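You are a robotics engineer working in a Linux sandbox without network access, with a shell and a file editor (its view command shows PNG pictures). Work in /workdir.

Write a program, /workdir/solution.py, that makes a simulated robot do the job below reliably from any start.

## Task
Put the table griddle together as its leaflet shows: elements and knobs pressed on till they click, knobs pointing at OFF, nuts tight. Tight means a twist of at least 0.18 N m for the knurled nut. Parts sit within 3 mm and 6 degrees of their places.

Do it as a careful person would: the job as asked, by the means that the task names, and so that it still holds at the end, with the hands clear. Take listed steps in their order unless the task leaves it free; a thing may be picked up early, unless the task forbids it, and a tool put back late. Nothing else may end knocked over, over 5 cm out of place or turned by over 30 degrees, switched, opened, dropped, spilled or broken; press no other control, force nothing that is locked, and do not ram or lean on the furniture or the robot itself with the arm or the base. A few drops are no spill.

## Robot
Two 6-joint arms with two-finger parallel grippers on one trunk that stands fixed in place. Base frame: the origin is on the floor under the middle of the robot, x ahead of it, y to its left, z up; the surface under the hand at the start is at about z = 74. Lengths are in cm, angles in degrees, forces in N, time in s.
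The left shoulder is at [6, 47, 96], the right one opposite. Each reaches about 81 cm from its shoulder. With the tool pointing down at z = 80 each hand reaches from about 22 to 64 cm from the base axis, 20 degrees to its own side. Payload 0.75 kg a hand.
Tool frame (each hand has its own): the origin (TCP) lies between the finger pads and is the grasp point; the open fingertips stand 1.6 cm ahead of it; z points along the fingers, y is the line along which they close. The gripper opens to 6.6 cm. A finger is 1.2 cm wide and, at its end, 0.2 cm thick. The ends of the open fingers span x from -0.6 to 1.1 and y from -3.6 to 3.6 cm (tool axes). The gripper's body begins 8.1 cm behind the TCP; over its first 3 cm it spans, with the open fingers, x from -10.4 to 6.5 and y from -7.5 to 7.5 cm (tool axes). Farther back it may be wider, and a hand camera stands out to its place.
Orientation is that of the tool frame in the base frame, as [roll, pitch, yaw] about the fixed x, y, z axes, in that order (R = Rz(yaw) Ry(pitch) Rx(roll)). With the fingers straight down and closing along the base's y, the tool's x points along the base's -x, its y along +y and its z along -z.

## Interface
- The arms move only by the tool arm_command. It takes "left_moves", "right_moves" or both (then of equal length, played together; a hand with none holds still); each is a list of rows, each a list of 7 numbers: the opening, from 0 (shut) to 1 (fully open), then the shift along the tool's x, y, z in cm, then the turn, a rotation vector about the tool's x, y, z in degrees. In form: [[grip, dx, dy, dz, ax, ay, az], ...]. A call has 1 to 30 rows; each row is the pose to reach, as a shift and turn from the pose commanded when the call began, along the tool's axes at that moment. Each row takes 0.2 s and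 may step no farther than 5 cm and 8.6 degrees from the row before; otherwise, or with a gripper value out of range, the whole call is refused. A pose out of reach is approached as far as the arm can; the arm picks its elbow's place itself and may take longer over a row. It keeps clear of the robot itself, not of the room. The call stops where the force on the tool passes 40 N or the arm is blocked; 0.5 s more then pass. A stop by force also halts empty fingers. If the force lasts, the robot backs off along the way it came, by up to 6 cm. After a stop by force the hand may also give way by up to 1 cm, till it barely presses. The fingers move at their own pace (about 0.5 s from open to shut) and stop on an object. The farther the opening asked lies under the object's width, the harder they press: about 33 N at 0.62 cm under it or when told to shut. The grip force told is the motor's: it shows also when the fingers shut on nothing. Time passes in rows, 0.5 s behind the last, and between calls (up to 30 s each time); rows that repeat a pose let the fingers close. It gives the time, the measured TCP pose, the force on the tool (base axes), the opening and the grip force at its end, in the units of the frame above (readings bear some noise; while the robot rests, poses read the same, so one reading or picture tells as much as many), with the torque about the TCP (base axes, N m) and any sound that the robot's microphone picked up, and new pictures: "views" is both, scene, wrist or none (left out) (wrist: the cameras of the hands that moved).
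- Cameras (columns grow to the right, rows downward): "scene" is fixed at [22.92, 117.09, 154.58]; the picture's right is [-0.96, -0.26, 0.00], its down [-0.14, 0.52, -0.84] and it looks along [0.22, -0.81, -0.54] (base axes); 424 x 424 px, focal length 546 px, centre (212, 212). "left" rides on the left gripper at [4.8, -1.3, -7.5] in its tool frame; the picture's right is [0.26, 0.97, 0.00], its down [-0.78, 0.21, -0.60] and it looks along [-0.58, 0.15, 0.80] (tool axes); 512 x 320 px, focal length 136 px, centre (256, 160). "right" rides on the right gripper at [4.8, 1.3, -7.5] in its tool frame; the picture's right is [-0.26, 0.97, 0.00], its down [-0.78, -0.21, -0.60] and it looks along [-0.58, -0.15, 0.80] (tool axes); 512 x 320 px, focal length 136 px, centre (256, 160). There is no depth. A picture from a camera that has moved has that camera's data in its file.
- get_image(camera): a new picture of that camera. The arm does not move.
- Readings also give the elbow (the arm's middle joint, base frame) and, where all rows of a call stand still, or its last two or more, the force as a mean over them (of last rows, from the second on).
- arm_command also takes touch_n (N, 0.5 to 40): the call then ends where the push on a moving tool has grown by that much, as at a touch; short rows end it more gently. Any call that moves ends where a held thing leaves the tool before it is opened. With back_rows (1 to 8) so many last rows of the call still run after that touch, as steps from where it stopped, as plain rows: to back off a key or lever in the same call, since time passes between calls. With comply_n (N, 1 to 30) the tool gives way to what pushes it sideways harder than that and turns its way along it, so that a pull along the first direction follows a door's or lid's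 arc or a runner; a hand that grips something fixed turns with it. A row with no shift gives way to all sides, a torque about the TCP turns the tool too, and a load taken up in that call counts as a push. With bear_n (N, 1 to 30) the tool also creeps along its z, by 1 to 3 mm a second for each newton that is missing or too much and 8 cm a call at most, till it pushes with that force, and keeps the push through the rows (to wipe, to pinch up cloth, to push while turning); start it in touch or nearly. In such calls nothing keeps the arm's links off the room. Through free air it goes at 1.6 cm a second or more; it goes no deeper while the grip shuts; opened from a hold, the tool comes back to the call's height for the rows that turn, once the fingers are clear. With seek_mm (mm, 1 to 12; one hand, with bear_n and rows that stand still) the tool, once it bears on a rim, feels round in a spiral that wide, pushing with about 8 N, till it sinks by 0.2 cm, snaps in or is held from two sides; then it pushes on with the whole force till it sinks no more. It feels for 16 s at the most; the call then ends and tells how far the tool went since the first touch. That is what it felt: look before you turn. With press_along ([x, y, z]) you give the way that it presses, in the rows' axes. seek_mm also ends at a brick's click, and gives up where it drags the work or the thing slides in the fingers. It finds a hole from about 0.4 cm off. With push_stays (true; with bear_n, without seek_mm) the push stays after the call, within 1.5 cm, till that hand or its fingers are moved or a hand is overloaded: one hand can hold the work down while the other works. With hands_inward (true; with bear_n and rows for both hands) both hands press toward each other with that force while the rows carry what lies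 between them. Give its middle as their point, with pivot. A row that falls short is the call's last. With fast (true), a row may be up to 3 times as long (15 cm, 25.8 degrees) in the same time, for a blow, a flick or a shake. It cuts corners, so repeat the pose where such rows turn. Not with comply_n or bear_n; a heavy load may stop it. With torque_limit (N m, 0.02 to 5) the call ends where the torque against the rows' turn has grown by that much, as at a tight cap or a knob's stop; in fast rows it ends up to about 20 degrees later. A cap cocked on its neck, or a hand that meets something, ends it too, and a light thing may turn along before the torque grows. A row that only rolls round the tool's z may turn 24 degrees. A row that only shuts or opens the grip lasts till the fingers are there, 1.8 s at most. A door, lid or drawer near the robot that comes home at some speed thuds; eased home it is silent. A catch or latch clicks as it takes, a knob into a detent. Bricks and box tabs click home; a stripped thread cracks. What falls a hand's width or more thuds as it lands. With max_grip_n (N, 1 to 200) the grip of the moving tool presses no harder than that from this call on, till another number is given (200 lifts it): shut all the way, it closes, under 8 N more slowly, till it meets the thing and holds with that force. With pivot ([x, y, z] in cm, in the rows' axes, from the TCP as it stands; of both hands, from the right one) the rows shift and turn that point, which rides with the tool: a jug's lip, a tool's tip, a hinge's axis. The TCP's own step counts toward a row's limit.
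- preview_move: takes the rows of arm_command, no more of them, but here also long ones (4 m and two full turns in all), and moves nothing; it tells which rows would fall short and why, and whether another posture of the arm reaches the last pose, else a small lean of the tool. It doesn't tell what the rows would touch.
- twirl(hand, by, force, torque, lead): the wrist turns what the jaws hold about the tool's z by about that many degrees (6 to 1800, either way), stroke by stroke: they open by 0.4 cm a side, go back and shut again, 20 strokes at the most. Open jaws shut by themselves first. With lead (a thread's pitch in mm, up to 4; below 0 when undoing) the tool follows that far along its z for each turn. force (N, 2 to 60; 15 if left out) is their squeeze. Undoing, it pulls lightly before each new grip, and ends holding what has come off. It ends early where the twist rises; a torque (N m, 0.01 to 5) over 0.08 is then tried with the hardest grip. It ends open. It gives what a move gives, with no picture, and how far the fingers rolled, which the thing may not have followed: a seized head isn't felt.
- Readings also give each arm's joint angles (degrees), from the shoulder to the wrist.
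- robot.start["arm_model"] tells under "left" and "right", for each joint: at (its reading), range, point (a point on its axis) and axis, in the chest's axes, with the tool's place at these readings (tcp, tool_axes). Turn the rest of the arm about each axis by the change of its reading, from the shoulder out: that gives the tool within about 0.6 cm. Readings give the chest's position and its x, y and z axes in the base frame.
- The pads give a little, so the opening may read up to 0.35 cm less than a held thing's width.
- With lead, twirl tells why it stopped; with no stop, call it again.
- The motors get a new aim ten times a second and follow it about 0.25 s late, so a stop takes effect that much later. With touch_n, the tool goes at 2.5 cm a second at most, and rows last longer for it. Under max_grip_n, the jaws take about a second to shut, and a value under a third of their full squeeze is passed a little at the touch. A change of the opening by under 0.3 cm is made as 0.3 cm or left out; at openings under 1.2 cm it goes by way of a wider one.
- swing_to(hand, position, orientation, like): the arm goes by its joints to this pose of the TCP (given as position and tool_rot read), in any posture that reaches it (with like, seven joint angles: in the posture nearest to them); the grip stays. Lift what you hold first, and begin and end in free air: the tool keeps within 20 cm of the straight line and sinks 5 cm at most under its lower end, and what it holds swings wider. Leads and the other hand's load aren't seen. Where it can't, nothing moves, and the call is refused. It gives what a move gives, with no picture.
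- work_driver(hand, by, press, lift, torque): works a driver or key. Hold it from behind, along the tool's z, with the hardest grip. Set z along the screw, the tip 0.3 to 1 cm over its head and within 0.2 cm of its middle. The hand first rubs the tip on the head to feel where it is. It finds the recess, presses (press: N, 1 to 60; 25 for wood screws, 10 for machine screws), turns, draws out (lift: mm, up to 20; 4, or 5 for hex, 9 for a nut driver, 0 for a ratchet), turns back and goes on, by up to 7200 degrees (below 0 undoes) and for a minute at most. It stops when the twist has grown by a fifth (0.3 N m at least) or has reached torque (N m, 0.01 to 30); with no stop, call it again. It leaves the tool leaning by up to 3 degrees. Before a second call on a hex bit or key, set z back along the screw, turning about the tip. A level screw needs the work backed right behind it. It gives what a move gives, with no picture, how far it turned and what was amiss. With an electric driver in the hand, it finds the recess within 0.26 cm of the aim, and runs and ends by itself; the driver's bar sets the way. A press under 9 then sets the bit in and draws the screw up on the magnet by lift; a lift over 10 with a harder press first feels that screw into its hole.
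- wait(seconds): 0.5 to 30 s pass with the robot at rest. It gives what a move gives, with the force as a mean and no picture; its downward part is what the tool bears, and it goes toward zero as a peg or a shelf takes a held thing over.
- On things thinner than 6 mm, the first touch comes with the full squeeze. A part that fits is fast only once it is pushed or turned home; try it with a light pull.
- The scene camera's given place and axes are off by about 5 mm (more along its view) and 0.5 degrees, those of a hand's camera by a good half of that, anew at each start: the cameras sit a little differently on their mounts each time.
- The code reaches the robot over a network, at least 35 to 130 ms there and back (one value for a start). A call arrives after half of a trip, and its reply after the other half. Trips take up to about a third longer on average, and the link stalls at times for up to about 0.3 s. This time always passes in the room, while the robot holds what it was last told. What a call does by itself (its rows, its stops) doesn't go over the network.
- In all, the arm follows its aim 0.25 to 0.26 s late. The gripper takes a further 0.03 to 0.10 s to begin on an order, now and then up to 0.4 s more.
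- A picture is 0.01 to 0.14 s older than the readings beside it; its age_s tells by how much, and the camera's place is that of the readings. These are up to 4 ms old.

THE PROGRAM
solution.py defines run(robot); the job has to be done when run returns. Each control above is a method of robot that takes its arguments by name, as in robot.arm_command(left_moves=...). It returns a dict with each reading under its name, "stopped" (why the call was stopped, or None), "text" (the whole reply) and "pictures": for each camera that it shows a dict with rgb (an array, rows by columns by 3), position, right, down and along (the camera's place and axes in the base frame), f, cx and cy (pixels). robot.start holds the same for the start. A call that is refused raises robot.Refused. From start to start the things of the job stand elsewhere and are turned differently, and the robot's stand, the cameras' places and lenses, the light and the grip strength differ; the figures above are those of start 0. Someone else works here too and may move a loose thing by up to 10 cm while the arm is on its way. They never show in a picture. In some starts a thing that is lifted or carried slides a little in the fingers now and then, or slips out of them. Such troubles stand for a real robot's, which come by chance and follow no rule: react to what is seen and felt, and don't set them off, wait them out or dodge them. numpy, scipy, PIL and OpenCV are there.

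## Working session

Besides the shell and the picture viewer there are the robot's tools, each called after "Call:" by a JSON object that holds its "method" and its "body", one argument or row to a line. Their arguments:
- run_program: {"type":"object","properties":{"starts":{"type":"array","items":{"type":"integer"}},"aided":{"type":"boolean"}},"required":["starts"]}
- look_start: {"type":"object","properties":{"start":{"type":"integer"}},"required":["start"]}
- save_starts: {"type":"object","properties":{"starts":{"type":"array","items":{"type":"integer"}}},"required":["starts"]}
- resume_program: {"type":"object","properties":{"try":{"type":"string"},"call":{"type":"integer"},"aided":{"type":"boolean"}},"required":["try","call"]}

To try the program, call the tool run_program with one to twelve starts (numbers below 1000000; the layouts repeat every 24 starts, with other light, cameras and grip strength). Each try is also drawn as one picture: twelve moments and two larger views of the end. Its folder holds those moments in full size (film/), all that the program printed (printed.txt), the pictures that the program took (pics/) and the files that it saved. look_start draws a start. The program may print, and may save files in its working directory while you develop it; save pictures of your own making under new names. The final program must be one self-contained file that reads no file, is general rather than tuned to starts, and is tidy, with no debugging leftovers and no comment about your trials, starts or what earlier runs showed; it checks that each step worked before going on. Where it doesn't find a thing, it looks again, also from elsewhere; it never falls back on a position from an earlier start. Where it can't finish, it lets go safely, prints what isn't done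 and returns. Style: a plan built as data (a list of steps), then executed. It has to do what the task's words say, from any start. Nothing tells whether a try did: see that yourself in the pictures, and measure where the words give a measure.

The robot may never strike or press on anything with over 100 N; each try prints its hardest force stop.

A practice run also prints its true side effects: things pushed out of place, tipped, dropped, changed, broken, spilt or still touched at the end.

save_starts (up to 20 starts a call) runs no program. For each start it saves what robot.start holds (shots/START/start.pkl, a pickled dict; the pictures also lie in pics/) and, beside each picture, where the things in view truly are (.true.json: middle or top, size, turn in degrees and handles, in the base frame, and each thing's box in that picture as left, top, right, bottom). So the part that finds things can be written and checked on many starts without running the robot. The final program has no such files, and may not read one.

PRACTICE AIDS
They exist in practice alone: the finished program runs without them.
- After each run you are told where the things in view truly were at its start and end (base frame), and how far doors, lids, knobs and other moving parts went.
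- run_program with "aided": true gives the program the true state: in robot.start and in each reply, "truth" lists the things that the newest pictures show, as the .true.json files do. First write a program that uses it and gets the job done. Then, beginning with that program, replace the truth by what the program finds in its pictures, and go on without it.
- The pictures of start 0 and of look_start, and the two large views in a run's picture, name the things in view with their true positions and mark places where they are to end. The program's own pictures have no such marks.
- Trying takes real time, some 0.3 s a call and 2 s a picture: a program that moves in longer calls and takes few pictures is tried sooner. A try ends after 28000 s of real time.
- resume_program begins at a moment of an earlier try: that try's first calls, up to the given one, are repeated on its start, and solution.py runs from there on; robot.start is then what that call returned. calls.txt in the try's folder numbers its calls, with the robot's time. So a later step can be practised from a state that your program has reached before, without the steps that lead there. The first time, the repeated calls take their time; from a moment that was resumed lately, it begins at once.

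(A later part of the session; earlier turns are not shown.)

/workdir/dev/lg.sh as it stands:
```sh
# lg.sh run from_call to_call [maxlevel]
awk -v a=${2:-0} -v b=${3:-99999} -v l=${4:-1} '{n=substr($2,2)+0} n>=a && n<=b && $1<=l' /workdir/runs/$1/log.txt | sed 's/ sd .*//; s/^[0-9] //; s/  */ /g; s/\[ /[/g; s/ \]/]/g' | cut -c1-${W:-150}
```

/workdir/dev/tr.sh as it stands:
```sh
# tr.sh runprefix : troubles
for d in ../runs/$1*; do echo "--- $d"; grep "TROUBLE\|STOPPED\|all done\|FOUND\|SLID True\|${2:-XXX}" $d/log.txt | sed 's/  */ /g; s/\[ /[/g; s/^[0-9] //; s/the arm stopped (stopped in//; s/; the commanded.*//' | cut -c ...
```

Call:
{"method": "run_program", "body": {
  "starts": [89,86,75,82]
}}

```text
start 89: the program ran to its end; ended at 1940 s after 1059 calls; force stops 0; side effects: none; picture: runs/034_start89/film.png
truly, at the start (base frame, cm): griddle base middle [51.2, 9.3, 77.5], turned -86.0 degrees; long splash guard middle [42.3, -27.5, 77.7], turned 3.0 degrees; grease cup middle [34.2, -5.3, 75.4], turned -49.0 degrees; ceramic rest middle [68.6, -20.9, 74.6], turned -84.0 degrees; ribbed plate middle [34.3, 37.0, 75.3], turned -106.0 degrees; lock pin middle [26.9, -6.3, 75.5], turned 30.0 degrees; side handle middle [38.4, 48.8, 74.7], turned -93.0 degrees; short splash guard middle [34.8, -31.0, 77.7], turned 3.0 degrees; ceramic rest middle [60.6, -18.2, 74.6], turned 142.0 degrees; flat plate middle [49.9, 39.1, 75.3], turned -89.0 degrees; lock pin middle [34.4, 1.7, 75.5], turned 153.0 degrees; side handle middle [72.5, 39.1, 74.7], turned 179.0 degrees; short splash guard middle [50.1, -30.4, 77.7], turned 3.0 degrees; heating element middle [30.4, -18.1, 74.7], turned -93.0 degrees; heating element middle [44.8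, -16.7, 74.7], turned 72.0 degrees; knurled nut middle [64.7, 35.9, 74.6], turned 171.0 degrees
truly, at the end (base frame, cm): griddle base middle [52.6, 2.3, 77.5], turned -75.0 degrees; long splash guard middle [61.5, 4.6, 81.5], turned 105.0 degrees; grease cup middle [48.2, -9.1, 79.8], turned -75.0 degrees; ribbed plate middle [52.9, 8.8, 80.5], turned -75.0 degrees; lock pin middle [61.4, -2.0, 79.7], turned 6.0 degrees; side handle middle [50.5, 18.2, 79.1], turned -75.0 degrees; short splash guard middle [51.1, 15.7, 81.5], turned -165.0 degrees; flat plate middle [56.1, -3.5, 80.5], turned -75.0 degrees; lock pin middle [58.2, 10.2, 79.7], turned -174.0 degrees; side handle middle [58.6, -12.7, 79.1], turned 105.0 degrees; control knob middle [45.8, -1.7, 81.2], turned -75.0 degrees; control knob middle [42.8, 9.5, 81.2], turned -75.0 degrees; control knob middle [44.3, 3.9, 81.2], turned -75.0 degrees; bun base middle [31.6, -47.0, 75.2], turned 90.0 degrees; bun top middle [31.6, -38.6, 75.6], turned 90.0 degrees; bun base middle [39.9, -47.0, 75.2], turned 160.0 degrees

start 86: the program ran to its end; ended at 1971 s after 989 calls; force stops 0; side effects: none; picture: runs/034_start86/film.png
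truly, at the start (base frame, cm): griddle base middle [55.2, 4.6, 77.5], turned 96.0 degrees; long splash guard middle [51.2, -32.4, 77.7], turned -3.0 degrees; grease cup middle [35.3, -9.9, 75.4], turned -163.0 degrees; ceramic rest middle [63.0, -25.4, 74.6], turned -30.0 degrees; ribbed plate middle [37.9, 31.9, 75.3], turned 7.0 degrees; lock pin middle [32.8, 10.4, 75.5], turned -60.0 degrees; side handle middle [36.6, 42.8, 74.7], turned -88.0 degrees; short splash guard middle [43.4, -35.3, 77.7], turned -3.0 degrees; ceramic rest middle [69.9, -18.7, 74.6], turned -5.0 degrees; flat plate middle [56.2, 32.4, 75.3], turned -100.0 degrees; lock pin middle [40.8, -2.5, 75.5], turned -123.0 degrees; side handle middle [50.1, 44.3, 74.7], turned -108.0 degrees; short splash guard middle [58.7, -36.0, 77.7], turned -3.0 degrees; heating element middle [36.3, -20.6, 74.7], turned 68.0 degrees; knurled nut middle [72.4, 41.5, 74.6], turned 165.0 degrees; heating element middle [49.3, -22.9, 74.7], turned -82.0 degrees
truly, at the end (base frame, cm): griddle base middle [54.7, 4.4, 77.5], turned 98.0 degrees; long splash guard middle [45.8, 3.3, 81.5], turned 98.0 degrees; grease cup middle [60.2, 15.3, 79.8], turned -82.0 degrees; ribbed plate middle [53.5, -2.1, 80.5], turned 98.0 degrees; lock pin middle [46.3, 9.5, 79.7], turned -90.0 degrees; side handle middle [50.4, 20.1, 79.1], turned -82.0 degrees; short splash guard middle [50.7, 17.2, 81.5], turned -172.0 degrees; flat plate middle [51.7, 10.4, 80.5], turned 98.0 degrees; short splash guard middle [54.5, -8.9, 81.5], turned 8.0 degrees; control knob middle [61.9, 7.6, 81.2], turned 98.0 degrees; control knob middle [63.5, -3.9, 81.2], turned 97.0 degrees; control knob middle [62.7, 1.8, 81.2], turned 98.0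 degrees; bun top middle [36.5, -43.6, 75.6], turned 90.0 degrees; bun base middle [36.5, -52.0, 75.2], turned 90.0 degrees; bun top middle [44.8, -43.6, 75.6], turned 140.0 degrees; bun base middle [44.8, -52.0, 75.2], turned 160.0 degrees

start 75: the program ran to its end; ended at 2320 s after 1211 calls; force stops 1, the hardest at 40 N; side effects: none; picture: runs/034_start75/film.png
truly, at the start (base frame, cm): griddle base middle [54.7, -11.6, 77.5], turned 90.0 degrees; long splash guard middle [40.1, -45.5, 77.7], turned -4.0 degrees; grease cup middle [34.0, -26.7, 75.4], turned -61.0 degrees; ceramic rest middle [64.4, -32.5, 74.6], turned 17.0 degrees; ribbed plate middle [37.8, 16.2, 75.3], turned -167.0 degrees; lock pin middle [36.3, 0.6, 75.5], turned -153.0 degrees; side handle middle [36.4, 28.3, 74.7], turned -94.0 degrees; short splash guard middle [32.2, -48.1, 77.7], turned -4.0 degrees; ceramic rest middle [72.0, -41.3, 74.6], turned 84.0 degrees; flat plate middle [53.8, 15.9, 75.3], turned 180.0 degrees; lock pin middle [27.1, -1.4, 75.5], turned -99.0 degrees; side handle middle [48.4, 28.9, 74.7], turned 78.0 degrees; short splash guard middle [47.5, -49.3, 77.7], turned -4.0 degrees; heating element middle [32.7, -36.4, 74.7], turned -90.0 degrees; knurled nut middle [67.6, 31.8, 74.6], turned 43.0 degrees; heating element middle [45.5, -36.4, 74.7], turned -90.0 degrees
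truly, at the end (base frame, cm): griddle base middle [54.1, -11.1, 77.5], turned 91.0 degrees; long splash guard middle [45.2, -11.3, 81.5], turned 91.0 degrees; grease cup middle [61.0, -1.1, 79.8], turned -89.0 degrees; ribbed plate middle [52.1, -17.4, 80.5], turned 91.0 degrees; side handle middle [51.9, 4.8, 79.1], turned -89.0 degrees; short splash guard middle [51.9, 2.1, 81.5], turned 1.0 degrees; flat plate middle [51.9, -4.9, 80.5], turned 91.0 degrees; side handle middle [52.2, -27.2, 79.1], turned -89.0 degrees; short splash guard middle [52.2, -24.3, 81.5], turned 1.0 degrees; control knob middle [61.8, -20.5, 81.2], turned 92.0 degrees; control knob middle [61.7, -14.7, 81.2], turned 91.0 degrees; control knob middle [61.7, -8.9, 81.2], turned 90.0 degrees; bun top middle [31.5, -58.6, 75.6], turned 90.0 degrees; guard rack middle [39.8, -47.0, 75.1], turned -94.0 degrees; bun top middle [39.8, -58.6, 75.6], turned 140.0 degrees; bun base middle [31.5, -67.0, 75.2], turned 90.0 degrees
Trying again: something lies under the knob
Trying again: something lies under the knob
Trying again: something lies under the knob
Trying again: something lies under the knob
Trying again: something lies under the knob
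Trying again: the arm stopped (stopped in row 7 (right hand): the held thing left the tool; the commanded pose is now the measured one)
Trying again: the base is not seen where it should be
Trying again: the base is not seen where it should be
Trying again: the base is not seen where it should be
Trying again: the arm stopped (stopped in row 4 (right hand): the force on the tool passed its limit at 40 N (the readings are from after the stop); the commanded pose is now the measured one)

start 82: the program ran to its end; ended at 1930 s after 1036 calls; force stops 0; side effects: none; picture: runs/034_start82/film.png
truly, at the start (base frame, cm): griddle base middle [51.4, 7.8, 77.5], turned -93.0 degrees; long splash guard middle [41.1, -25.5, 77.7], turned 0.0 degrees; grease cup middle [28.0, -3.9, 75.4], turned 94.0 degrees; ceramic rest middle [58.4, -17.4, 74.6], turned 48.0 degrees; ribbed plate middle [33.7, 36.5, 75.3], turned -101.0 degrees; lock pin middle [35.6, 3.4, 75.5], turned -162.0 degrees; side handle middle [34.1, 47.4, 74.7], turned -89.0 degrees; short splash guard middle [33.4, -28.7, 77.7], turned 0.0 degrees; ceramic rest middle [69.4, -18.8, 74.6], turned 64.0 degrees; flat plate middle [49.8, 37.0, 75.3], turned -89.0 degrees; lock pin middle [36.7, -3.6, 75.5], turned -75.0 degrees; side handle middle [51.8, 49.2, 74.7], turned -71.0 degrees; short splash guard middle [48.8, -28.7, 77.7], turned 0.0 degrees; heating element middle [31.8, -16.5, 74.7], turned 76.0 degrees; knurled nut middle [67.5, 37.7, 74.6], turned 125.0 degrees; heating element middle [45.0, -17.1, 74.7], turned -93.0 degrees
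truly, at the end (base frame, cm): griddle base middle [52.1, 4.8, 77.5], turned -82.0 degrees; long splash guard middle [61.3, 6.0, 81.5], turned 98.0 degrees; grease cup middle [46.4, -5.9, 79.8], turned -82.0 degrees; ribbed plate middle [53.2, 11.3, 80.5], turned -82.0 degrees; lock pin middle [58.7, 12.0, 79.7], turned 71.0 degrees; side handle middle [51.9, 21.0, 79.1], turned -82.0 degrees; short splash guard middle [52.3, 18.2, 81.5], turned -172.0 degrees; flat plate middle [54.9, -1.3, 80.5], turned -82.0 degrees; lock pin middle [60.3, -0.5, 79.7], turned 54.0 degrees; short splash guard middle [55.8, -8.1, 81.5], turned 7.0 degrees; control knob middle [43.3, 13.2, 81.2], turned -82.0 degrees; control knob middle [44.9, 1.7, 81.2], turned -82.0 degrees; control knob middle [44.1, 7.5, 81.2], turned -83.0 degrees; bun base middle [31.6, -47.0, 75.2], turned 90.0 degrees; bun top middle [31.6, -38.6, 75.6], turned 90.0 degrees; bun base middle [39.9, -47.0, 75.2], turned 160.0 degrees
```

```bash
cd /workdir/dev; ls; sh tr.sh 034 2>&1 | cut -c1-220 | head -80
```

```text
aims.py
ba0.py
base0.py
basefit.py
bf0.pkl
bf1.pkl
bf2.pkl
bf2.py
bf3.py
build.py
cams0.pkl
cams1.pkl
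checks.py
data.py
det.py
det2.py
det3.py
det4.py
det_24.pkl
det_6.pkl
e.py
e1.py
ed.py
err1.py
err2.py
film.py
fing.pkl
fing.py
fing2.pkl
fing2.py
fr1.py
fr2.py
fr3.py
gba.py
kin0.py
lag.npy
lagfit.py
lg.sh
lib.py
mkworlds.py
o1
o2
parts2.py
parts_ba.py
path.py
pba.py
pecks.py
plantest.py
pt.sh
pushsim.py
rack_ba.py
rec.py
refit.py
show.py
src
src_bak1
src_bak2
stats.py
t.py
t1.py
t2.py
t3.py
t4.py
t5.py
t9.py
t_a.py
tr.sh
w
where.py
x_block.py
x_body.py
x_dith.py
x_fix.py
x_nut.py
x_s.py
x_servo.py
x_stair.py
x_survey.py
--- ../runs/034_start75
[219 355s] TROUBLE something lies under the knob
[226 366s] TROUBLE something lies under the knob
[233 376s] TROUBLE something lies under the knob
[250 400s] FOUND knob [27.77 7.59 74.04] 0.03
[304 490s] TROUBLE something lies under the knob
[311 503s] TROUBLE something lies under the knob
[327 527s] FOUND knob [26.59 7.8 74.07] 0.04
[337 549s] FOUND ribbed plate [32. 16.35 74.01] 0.0
[876 1645s] TROUBLE  row 7 (right hand): the held thing left the tool
[885 1658s] FOUND rack [40.03 -46.68 74.11] 0.07
[1060 2032s] TROUBLE the base is not seen where it should be
[1079 2074s] TROUBLE the base is not seen where it should be
[1098 2116s] TROUBLE the base is not seen where it should be
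[1138 2193s] TROUBLE  row 4 (right hand): the force on the tool passed its limit at 40 N (the readings are from after the stop)
[1210 2316s] == all done, cpu 146.86
--- ../runs/034_start82
[1035 1926s] == all done, cpu 107.83
--- ../runs/034_start86
[988 1967s] == all done, cpu 103.49
--- ../runs/034_start89
[298 480s] SLID True 0.57 0.82 3.49 [-0.88 -0.04 0.84 0.93 1.85 1.45]
[566 958s] SLID True 0.34 0.77 3.52 [-1.19 -0. 0.88 -0.09 0.02 0.02]
[1058 1935s] == all done, cpu 109.29
```

```bash
cd /workdir/dev/src; wc -l *.py; cat k_skills.py
```

```text
   104 a_geometry.py
   110 b_shape.py
    67 c_hand.py
   159 c_parts.py
   329 d_vision.py
   111 e_kinematics.py
   274 f_arm.py
   125 g_kinds.py
   182 h_world.py
   207 i_planner.py
   224 j_survey.py
   235 k_skills.py
   482 l_fitter.py
    54 m_plan.py
  2663 total
# --------------------------------------------------------------------------------------
# Handling the things.
# --------------------------------------------------------------------------------------

ROUGH = spread(0.6, 0.6, 0.2, 0.4, 0.4, 6)
FINE = spread(0.15, 0.15, 0.12, 0.4, 0.4, 1.5)
ASTRAY = spread(0.4, 0.4, 0.3, 4, 4, 4)
IN_HAND = spread(0.1, 0.05, 0.08, 0.7, 1.8, 1.0)
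SLID = spread(0.55, 0.06, 0.4, 1.0, 8, 1.2)


class Handler(Surveyor):
    """Picks things up and sets them down."""

    def shows(self, picture, thing, doubt):
        """Whether a picture shows a thing near its pose; if so, the pose is updated from it."""
        fit = self.world.fit(picture, thing, doubt, thing.resting_pose)
        _pose, thing.pose = thing.pose, thing.resting_pose; logfit(self, picture, thing, doubt, fit); thing.pose = _pose  #D
        seen = fit.quality > thing.kind.sure - 0.08
        if seen:
            self.world.put(thing, picture.pose @ fit.pose)
        return seen

    def measure(self, picture, thing, doubt):
        if not self.shows(picture, thing, doubt):
            raise Missing(thing)

    def measure_load(self, arm, picture):
        """Updates how the thing in a hand lies between the fingers; it may have slid."""
        thing, bite = arm.load, inverse(arm.gripped) @ shift(*BITE)
        if arm.width < EMPTY:
            raise Trouble(f"the {thing.name} slipped out of the fingers")
        thing.pose = arm.pose @ arm.gripped
        clamped = np.diag([1, 1, 1, 0.03, 1, 0.03]) if thing.kind.fixing == "slot" else 1
        near, far = (self.world.fit(picture, thing, moved_spread(bite, doubt * clamped)) for doubt in (IN_HAND, SLID))
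        change = to_twist(inverse(near.pose @ bite) @ far.pose @ bite)
        slid = (far.quality > max(near.quality + 0.1, thing.kind.sure) and far.surprise < 3.8
                and change @ np.linalg.solve(IN_HAND, change) > 9)
        if far.quality > near.quality + 0.07: note(1, "SLID", slid, near.quality, far.quality, far.surprise, change)  #D
        fit = far if slid else near
        logfit(self, picture, thing, moved_spread(bite, SLID if slid else IN_HAND), fit)  #D
        if fit.quality > thing.kind.sure - 0.12 and fit.surprise < 3.8:
            arm.held = inverse(arm.pose) @ picture.pose @ fit.pose
        if slid:
            arm.gripped = arm.held

    def absent(self, pictures, point, radius):
        """The loose things near a point that the pictures should show, but don't."""
        found = []
        for thing in self.world.things:
            if (thing.posture is not None and thing.kind.bites and "guard" not in thing.name
                    and norm((thing.pose[:3, 3] - point)[:2]) < radius):
                fits = [self.world.fit(picture, thing, ROUGH) for picture in pictures]
                note(2, "roll call", thing.name, [(round(f.quality, 2), round(float(f.share), 2), round(norm(f.pose[:3, 3]))) for f in fits])  #D
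                if max(fit.share for fit in fits) > 0.7 and max(fit.quality for fit in fits) < 0.33:
                    found.append(thing)
        return found

    def pick(self, thing, arm, grip):
        note(0, "pick", thing.name, arm.hand, thing.pose[:3, 3], "lean", 180 - tilt_of(grip.pose), "skew", grip.skew, arm.joints_at(thing.pose @ grip.pose))  #D
        wide = max(grip.opening, 4.5)
        clear = self.lift_needed(arm, thing.pose @ grip.pose, wide, 0.6)
        self.travel(arm, raised(thing.pose @ grip.pose, clear + 3), wide)
        self.measure(arm.picture(), thing, ROUGH)
        arm.mishaps.append(thing.pose @ grip.pose)
        if arm.margin(thing.pose @ grip.pose) < 0:
            raise Trouble(f"the {thing.name} is out of this grip's reach")
        arm.approach(raised(thing.pose @ grip.pose, clear))
        self.measure(arm.picture(), thing, FINE)
        arm.opening = grip.opening
        arm.arrive(thing.pose @ grip.pose, max(clear - 0.4, 0))
        arm.grip(0)
        note(1, "gripped", arm.width, "of", grip.width, to_twist(inverse(arm.pose) @ thing.pose @ grip.pose))  #D
        if not -0.45 < arm.width - grip.width < (0.9 if grip.skew else 0.45) or arm.width < EMPTY:
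            raise Trouble(f"the fingers missed the {thing.name}")
        astray = to_twist(inverse(arm.pose) @ thing.pose @ grip.pose) * (1, 0, 1, 0, 1, 0)
        taken = grip if arm.width > grip.width + 0.15 else grip.square()
        arm.held = arm.gripped = from_twist(astray) @ inverse(taken.pose)
        arm.load, arm.origin, arm.clicked = thing, arm.pose @ arm.held, False
        if thing.home is None:
            thing.home = thing.resting_pose
        thing.seat = thing.posture = None
        arm.move(raised(arm.pose, 2.5), speed=4)
        self.measure_load(arm, arm.picture())
        arm.mishaps.pop()

    def let_go(self, arm, slack=1.2):
        """Stops pushing, opens the fingers and lifts them clear."""
        if arm.load:
            arm.load.pose = arm.pose @ arm.held
        arm.relax()
        arm.grip(arm.width + slack)
        arm.load = None
        arm.move(raised(arm.pose, self.lift_needed(arm, arm.pose, arm.opening, 1.5)), speed=6)

    def set_down(self, arm, pose):
        thing = arm.load
        note(0, "set down", thing.name, pose[:3, 3], yaw_of(pose))  #D
        self.travel(arm, raised(pose, 3.5) @ inverse(arm.held))
        picture = arm.picture()
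        self.measure_load(arm, picture)
        for other in self.absent([picture], pose[:3, 3], 13) if pose is not arm.origin else ():
            raise Missing(other)
        arm.land(pose @ inverse(arm.held), arm.held[:3, 3])
        note(1, "landed", (arm.pose @ arm.held - pose)[:3, 3])  #D
        if (arm.pose @ arm.held - pose)[2, 3] > 0.7:
            arm.mishaps.append(arm.pose)
            arm.origin = None
            raise Trouble(f"something lies under the {thing.name}")
        self.let_go(arm)
        posture = thing.kind.postures()[thing.lie]
        thing.posture = raised(posture, pose[2, 3] - posture[2, 3] - TABLE)
        arm.grip(OPEN)
        self.measure(arm.picture(), thing, FINE * 4)

    def empty_hands(self):
        """Sets down what the hands hold, where it came from if that can be, and lifts them clear."""
        for arm in self.arms:
            if arm.load:
                arm.grip(0)
            if arm.load and arm.width > EMPTY:
                arm.move(raised(arm.pose, 3), speed=4)
                self.world.settle()
                relief = self.world.relief(arm.load)
                spots = list(free_spots(self.world, arm.load, relief, arm.load.kind.postures()[arm.load.lie]))
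                if (arm.origin is not None and tilt_of(arm.origin) < 5
                        and not self.world.base.covers(arm.origin[:3, 3], 0)):
                    spots = [arm.origin]
                costs = grip_costs(arm, spots, [Grip(inverse(arm.held), arm.width)], relief)[:, 0]
                costs += [0.05 * norm((spot - arm.pose)[:3, 3]) for spot in spots]
                self.set_down(arm, spots[costs.argmin()])
            elif arm.load or self.lift_needed(arm, arm.pose, arm.width, 0.5):
                self.let_go(arm)

    def search(self, thing):
        """Looks for a thing around where it was last, and then all over the table."""
        world, point, pictures = self.world, np.r_[thing.pose[:2, 3], TABLE], []
        near, far = sorted(self.arms, key=lambda arm: norm(point - SHOULDERS[arm.hand]))
        levels = (0, FLOOR, DECK) if world.base.covers(point, 6) else (0,)
        postures = [raised(posture, level) for level in levels for posture in thing.kind.postures()]
        world.things.remove(thing)
        try:
            for arm, roll in ((None, 0), (near, None), (far, None), (near, 70), (far, 70)):
                pictures += self.sweep(arm, roll) if arm else filter(
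                    None, [self.view(near, point, 24, roll) for roll in (-50, 50)])
                for found in self.find(TopView(pictures), thing.name, 1, postures) if pictures else ():
                    thing.pose, thing.posture = found.pose, found.posture
                    world.things.remove(found)
                    note(0, "FOUND", thing.name, thing.pose[:3, 3], tilt_of(thing.pose))  #D
                    return
            raise Impasse(f"the {thing.name} was not found again")
        finally:
            world.things.append(thing)

    def find_again(self, thing):
        """Finds out where a thing is now."""
        world = self.world
        if thing is world.base:
            world.put(thing, self.find_base(thing.pose[:3, 3]))
            for picture in self.overview(thing.pose[:3, 3]):
                self.measure(picture, thing, ROUGH * 4)
        elif thing.posture is None and world.base.covers(thing.pose[:3, 3], 1):
            looks = zip(self.close_looks(thing.middle), (ASTRAY, FINE * 4))
            if not all(self.shows(picture, thing, doubt) for picture, doubt in looks):
                self.search(thing)
        elif "guard" in thing.name:
            rack = world.named("rack")[0]
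            before = inverse(rack.pose)
            self.search(rack)
            for other in world.things:
                if "guard" in other.name and other.seat is None:
                    other.pose, other.posture = rack.pose @ before @ other.pose, shift(z=RACK_FLOOR)
        else:
            self.search(thing)

    def review(self, point):
        """Looks over the things around a point, and finds those again that have been moved."""
        for thing in self.absent(self.overview(point), point, 32):
            self.find_again(thing)

    def persist(self, action, choose):
        """Repeats an action on what is chosen for it, until it reports that it is done."""
        doubtful = []
        for _ in range(10):
            try:
                while doubtful:
                    self.empty_hands()
                    self.find_again(doubtful[-1])
                    doubtful.pop()
                self.world.settle()
                thing, choice = choose()
                doubtful = [thing]
                if action(thing, choice):
                    return
                doubtful = []
            except Impasse:
                raise
            except Trouble as trouble:
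                note(0, "TROUBLE", trouble)  #D
                print("Trying again:", trouble)
                if isinstance(trouble, Missing) and trouble.thing not in doubtful:
                    doubtful.append(trouble.thing)
        raise Impasse("it did not work in several tries")

    def choose(self, things, goal):
        """Of some things, the one to take to a goal, and how. Bulky ones near the robot go first."""
        things = [thing for thing in things if thing.posture is None] or things
        options = [(thing, goal.from_poses([thing.pose], self.world.relief(thing))[0]) for thing in things]
        least = min([costs[0] for _, costs in goal.options.values()], default=np.inf)
        if min(choice.cost for _, choice in options) > least + HOP_COST and "guard" not in things[0].name:
            options += [(thing, choose_hop(self.arms, self.world, thing, goal)) for thing in things]
        note(1, "choose", least, [(round(float(c.cost), 1), c.arm and c.arm.hand) for _, c in options])  #D
        thing, choice = min(options, key=lambda pair: pair[1].cost + 0.03 * pair[0].kind.bulk * pair[0].pose[0, 3])
        if not choice.arm or not goal.options:
            raise Impasse(f"no grip takes the {thing.name} to its place")
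        return thing, choice

    def hop(self, thing, choice):
        self.pick(thing, choice.arm, choice.grip)
        self.set_down(choice.arm, choice.spot)
        return True

    def bring(self, things, make_goal, finish):
        """Takes one of some things to a goal, by way of other spots where it must."""
        def action(thing, choice):
            if choice.spot is not None:
                return not self.hop(thing, choice)
            self.pick(thing, choice.arm, choice.grip)
            goal = make_goal()
            twin = grip_costs(choice.arm, goal.poses, [choice.grip], goal.relief, True).argmin()
            choice.arm.mishaps.append(goal.poses[twin] @ choice.grip.pose)
            finish(choice.arm, turn(z=thing.kind.yaws()[twin]))
            choice.arm.mishaps.pop()
            return True
        self.persist(action, lambda: self.choose(things, make_goal()))
```

```bash
cd /workdir/dev; W=200 sh lg.sh 034_start75 195 345 2 | head -120
```

```text
[200 325s] landed [-0.15 0.12 0.05]
[205 331s] measure knob q 0.73 share 1.0 surprise 0.21 [0.01 0.01 -0.03 -0.11 0.04 0.]
[205 331s] clear [('knob', 8.3)]
[205 331s] pick knob left [30.55 4.53 74.] lean 12.0 skew 0 [-64.71 48.93 70.73 10.34 68.12 36.19]
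[208 339s] measure knob q 0.82 share 1.0 surprise 1.35 [-0.13 0.03 0.22 0.27 0.08 -1.25]
[210 341s] measure knob q 0.79 share 1.0 surprise 1.48 [-0.01 0.05 0.15 0.25 0.01 -0.23]
[212 345s] gripped 0.9 of 0.9 [0.01 -0.08 -0.13 0.07 -0.11 0.04]
[214 347s] measure knob q 0.81 share 0.61 surprise 1.48 [-0. 0.03 0. 1.66 0.08 1.14]
[214 347s] set down knob [26.6 12.4 74.] -159.21
[216 350s] measure knob q 0.8 share 0.6 surprise 1.9 [0. 0.08 -0.01 2.72 -0.08 1.09]
[216 350s] roll call ribbed plate [(0.31, 0.69, 20)]
[219 355s] landed [-0.14 -0.29 1.07]
[219 355s] TROUBLE something lies under the knob
[221 358s] set down knob [27.8 11.2 74.] -110.17
[223 361s] measure knob q 0.77 share 0.62 surprise 1.85 [-0.03 0.07 -0. 2.44 0.83 0.62]
[223 361s] roll call ribbed plate [(0.33, 0.39, 19)]
[223 361s] roll call lock pin [(0.0, 0.0, 19)]
[226 366s] landed [0.11 -0.41 1.08]
[226 366s] TROUBLE something lies under the knob
[228 369s] set down knob [27.8 10. 74.] -138.89
[230 371s] measure knob q 0.77 share 0.61 surprise 1.68 [-0.01 0.08 0.01 2.99 0.2 0.46]
[230 371s] roll call ribbed plate [(0.29, 0.61, 20)]
[230 371s] roll call lock pin [(0.0, 0.0, 19)]
[230 371s] roll call lock pin [(0.87, 1.0, 21)]
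[233 376s] landed [-0.12 -0.35 1.07]
[233 376s] TROUBLE something lies under the knob
[235 379s] set down knob [27.8 7.6 74.] -135.02
[237 381s] measure knob q 0.78 share 0.61 surprise 1.97 [-0.02 0.07 0.02 2.83 0.62 0.85]
[237 381s] roll call lock pin [(0.0, 0.0, 18)]
[237 381s] roll call lock pin [(0.83, 1.0, 19)]
[241 387s] landed [0. -0.12 0.17]
[246 392s] measure knob q 0.79 share 1.0 surprise 1.33 [-0.05 -0.04 0.18 0.5 -0.52 -1.7]
[250 400s] candidates knob [(0.79, 27.8, 7.6), (0.11, 44.9, 28.8)]
[250 400s] FOUND knob [27.77 7.59 74.04] 0.03
[250 400s] clear [('lock pin', 5.6)]
[250 400s] pick lock pin right [26.82 -1.28 74.] lean 0.0 skew 0 [66.02 44.03 78.19 -2.65 58.47 23.47]
[253 408s] measure lock pin q 0.66 share 1.0 surprise 0.53 [0.2 0.02 0.03 -0.01 0.01 2.08]
[255 411s] measure lock pin q 0.65 share 1.0 surprise 0.56 [0.02 0.05 -0.02 -0.1 0.12 -0.]
[257 414s] gripped 1.44 of 1.56 [0.04 0.07 0.04 0.05 0.02 0.09]
[259 416s] measure lock pin q 0.79 share 0.39 surprise 0.97 [-0.08 -0.05 -0.05 -0.7 0.75 -0.]
[259 416s] set down lock pin [25.4 -17.6 74.] -30.48
[261 421s] measure lock pin q 0.81 share 0.38 surprise 0.94 [-0.09 -0.04 -0.03 -0.27 0.45 -0.01]
[261 421s] roll call knob [(0.78, 1.0, 20)]
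[266 428s] landed [0.05 -0.12 -0.01]
[271 433s] measure lock pin q 0.75 share 1.0 surprise 0.64 [-0.02 0.01 -0.04 -0.36 0.27 0.53]
[271 433s] clear [('lock pin', 6.1)]
[271 433s] pick lock pin right [36.17 0.7 74.] lean 6.0 skew 0 [57.54 52.12 62.13 0.06 60.94 -26.23]
[273 438s] measure lock pin q 0.7 share 1.0 surprise 0.73 [0.12 0.12 0.03 -0.05 0.08 3.16]
[275 440s] measure lock pin q 0.66 share 1.0 surprise 0.78 [0.05 -0.03 -0.01 -0.23 0.15 -0.05]
[277 444s] gripped 1.44 of 1.56 [0.07 0.03 0.05 0.2 0.02 0.23]
[279 446s] measure lock pin q 0.75 share 0.4 surprise 1.15 [-0.01 -0.01 0. -1.55 0.4 -0.01]
[279 446s] set down lock pin [37.4 -30.8 74.] -77.83
[281 451s] measure lock pin q 0.77 share 0.42 surprise 0.78 [-0.01 0.01 0.01 -0.89 0.22 -0.01]
[281 451s] roll call heating element [(0.85, 0.91, 16)]
[281 451s] roll call knob [(0.0, 0.0, 15)]
[285 456s] landed [0.04 -0.13 0.01]
[290 462s] measure lock pin q 0.71 share 1.0 surprise 0.57 [-0.01 0.08 -0.02 -0.1 0.33 -0.72]
[290 462s] clear [('knob', 8.3)]
[290 462s] pick knob left [27.77 7.59 74.] lean 0.0 skew 0 [-62.82 36.4 95.05 2.53 46.65 74.89]
[293 470s] measure knob q 0.77 share 1.0 surprise 0.69 [-0. 0.12 0.1 0.13 0.09 0.07]
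[295 472s] measure knob q 0.76 share 1.0 surprise 1.06 [0.05 -0.02 0.11 0.15 0.04 -0.24]
[297 478s] gripped 3.1 of 3.13 [-0.07 0.09 -0.02 0.05 -0.12 -0.04]
[299 480s] measure knob q 0.74 share 0.66 surprise 0.51 [-0.03 0. 0. -0.28 0.27 0.11]
[299 480s] set down knob [26.6 13.6 74.] 4.37
[301 486s] measure knob q 0.72 share 0.66 surprise 0.8 [-0.05 0.03 0.02 0.04 0.22 -0.3]
[301 486s] roll call ribbed plate [(0.46, 0.48, 22)]
[304 490s] landed [-0.01 -0.43 1.02]
[304 490s] TROUBLE something lies under the knob
[306 493s] set down knob [27.8 11.2 74.] -110.17
[308 498s] measure knob q 0.72 share 0.65 surprise 0.87 [-0.03 0.04 0.03 0.28 0.18 -0.09]
[308 498s] roll call ribbed plate [(0.53, 0.49, 16)]
[311 503s] landed [-0.04 -0.34 1.05]
[311 503s] TROUBLE something lies under the knob
[313 506s] set down knob [26.6 7.6 74.] -41.97
[315 510s] measure knob q 0.76 share 0.65 surprise 1.34 [-0.07 0.02 0.02 0.11 1.52 -0.88]
[318 514s] landed [-0.18 0.12 0.09]
[323 520s] measure knob q 0.78 share 1.0 surprise 1.0 [-0. 0. 0.15 0.17 0.3 1.82]
[327 527s] candidates knob [(0.8, 26.6, 7.8), (0.21, 27.5, -26.6)]
[327 527s] FOUND knob [26.59 7.8 74.07] 0.04
[327 527s] clear []
[332 537s] roll call flat plate [(0.77, 0.73, 35), (0.75, 0.3, 46)]
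[332 537s] roll call ribbed plate [(0.14, 0.83, 31), (0.22, 0.51, 44)]
[332 537s] roll call heating element [(0.87, 0.68, 47), (0.87, 0.77, 33)]
[332 537s] roll call heating element [(0.9, 0.7, 49), (0.86, 1.0, 35)]
[332 537s] roll call grease cup [(0.0, 0.0, 50), (0.71, 1.0, 38)]
[332 537s] roll call knob [(0.0, 0.0, 40), (0.0, 0.0, 30)]
[332 537s] roll call lock pin [(0.0, 0.0, 34), (0.0, 0.0, 29)]
[332 537s] roll call lock pin [(0.81, 1.0, 42), (0.87, 1.0, 30)]
[332 537s] roll call knob [(0.0, 0.0, 29), (0.0, 0.0, 38)]
[337 549s] candidates ribbed plate [(0.8, 32.0, 16.3), (0.15, 36.9, 24.4)]
[337 549s] FOUND ribbed plate [32. 16.35 74.01] 0.0
[337 549s] hold left 1.99 [13.35 4.2 5.52] 24.0
[337 549s] hold right 0.03 [-13.35 4.2 5.3] 0.0
[340 558s] measure base q 0.77 share 0.42 surprise 0.97 [0.03 0.08 0.01 0.3 -0.24 0.13]
[343 565s] measure base q 0.71 share 0.4 surprise 0.9 [0.01 -0.09 0.14 -0.18 -0.1 -0.27]
```

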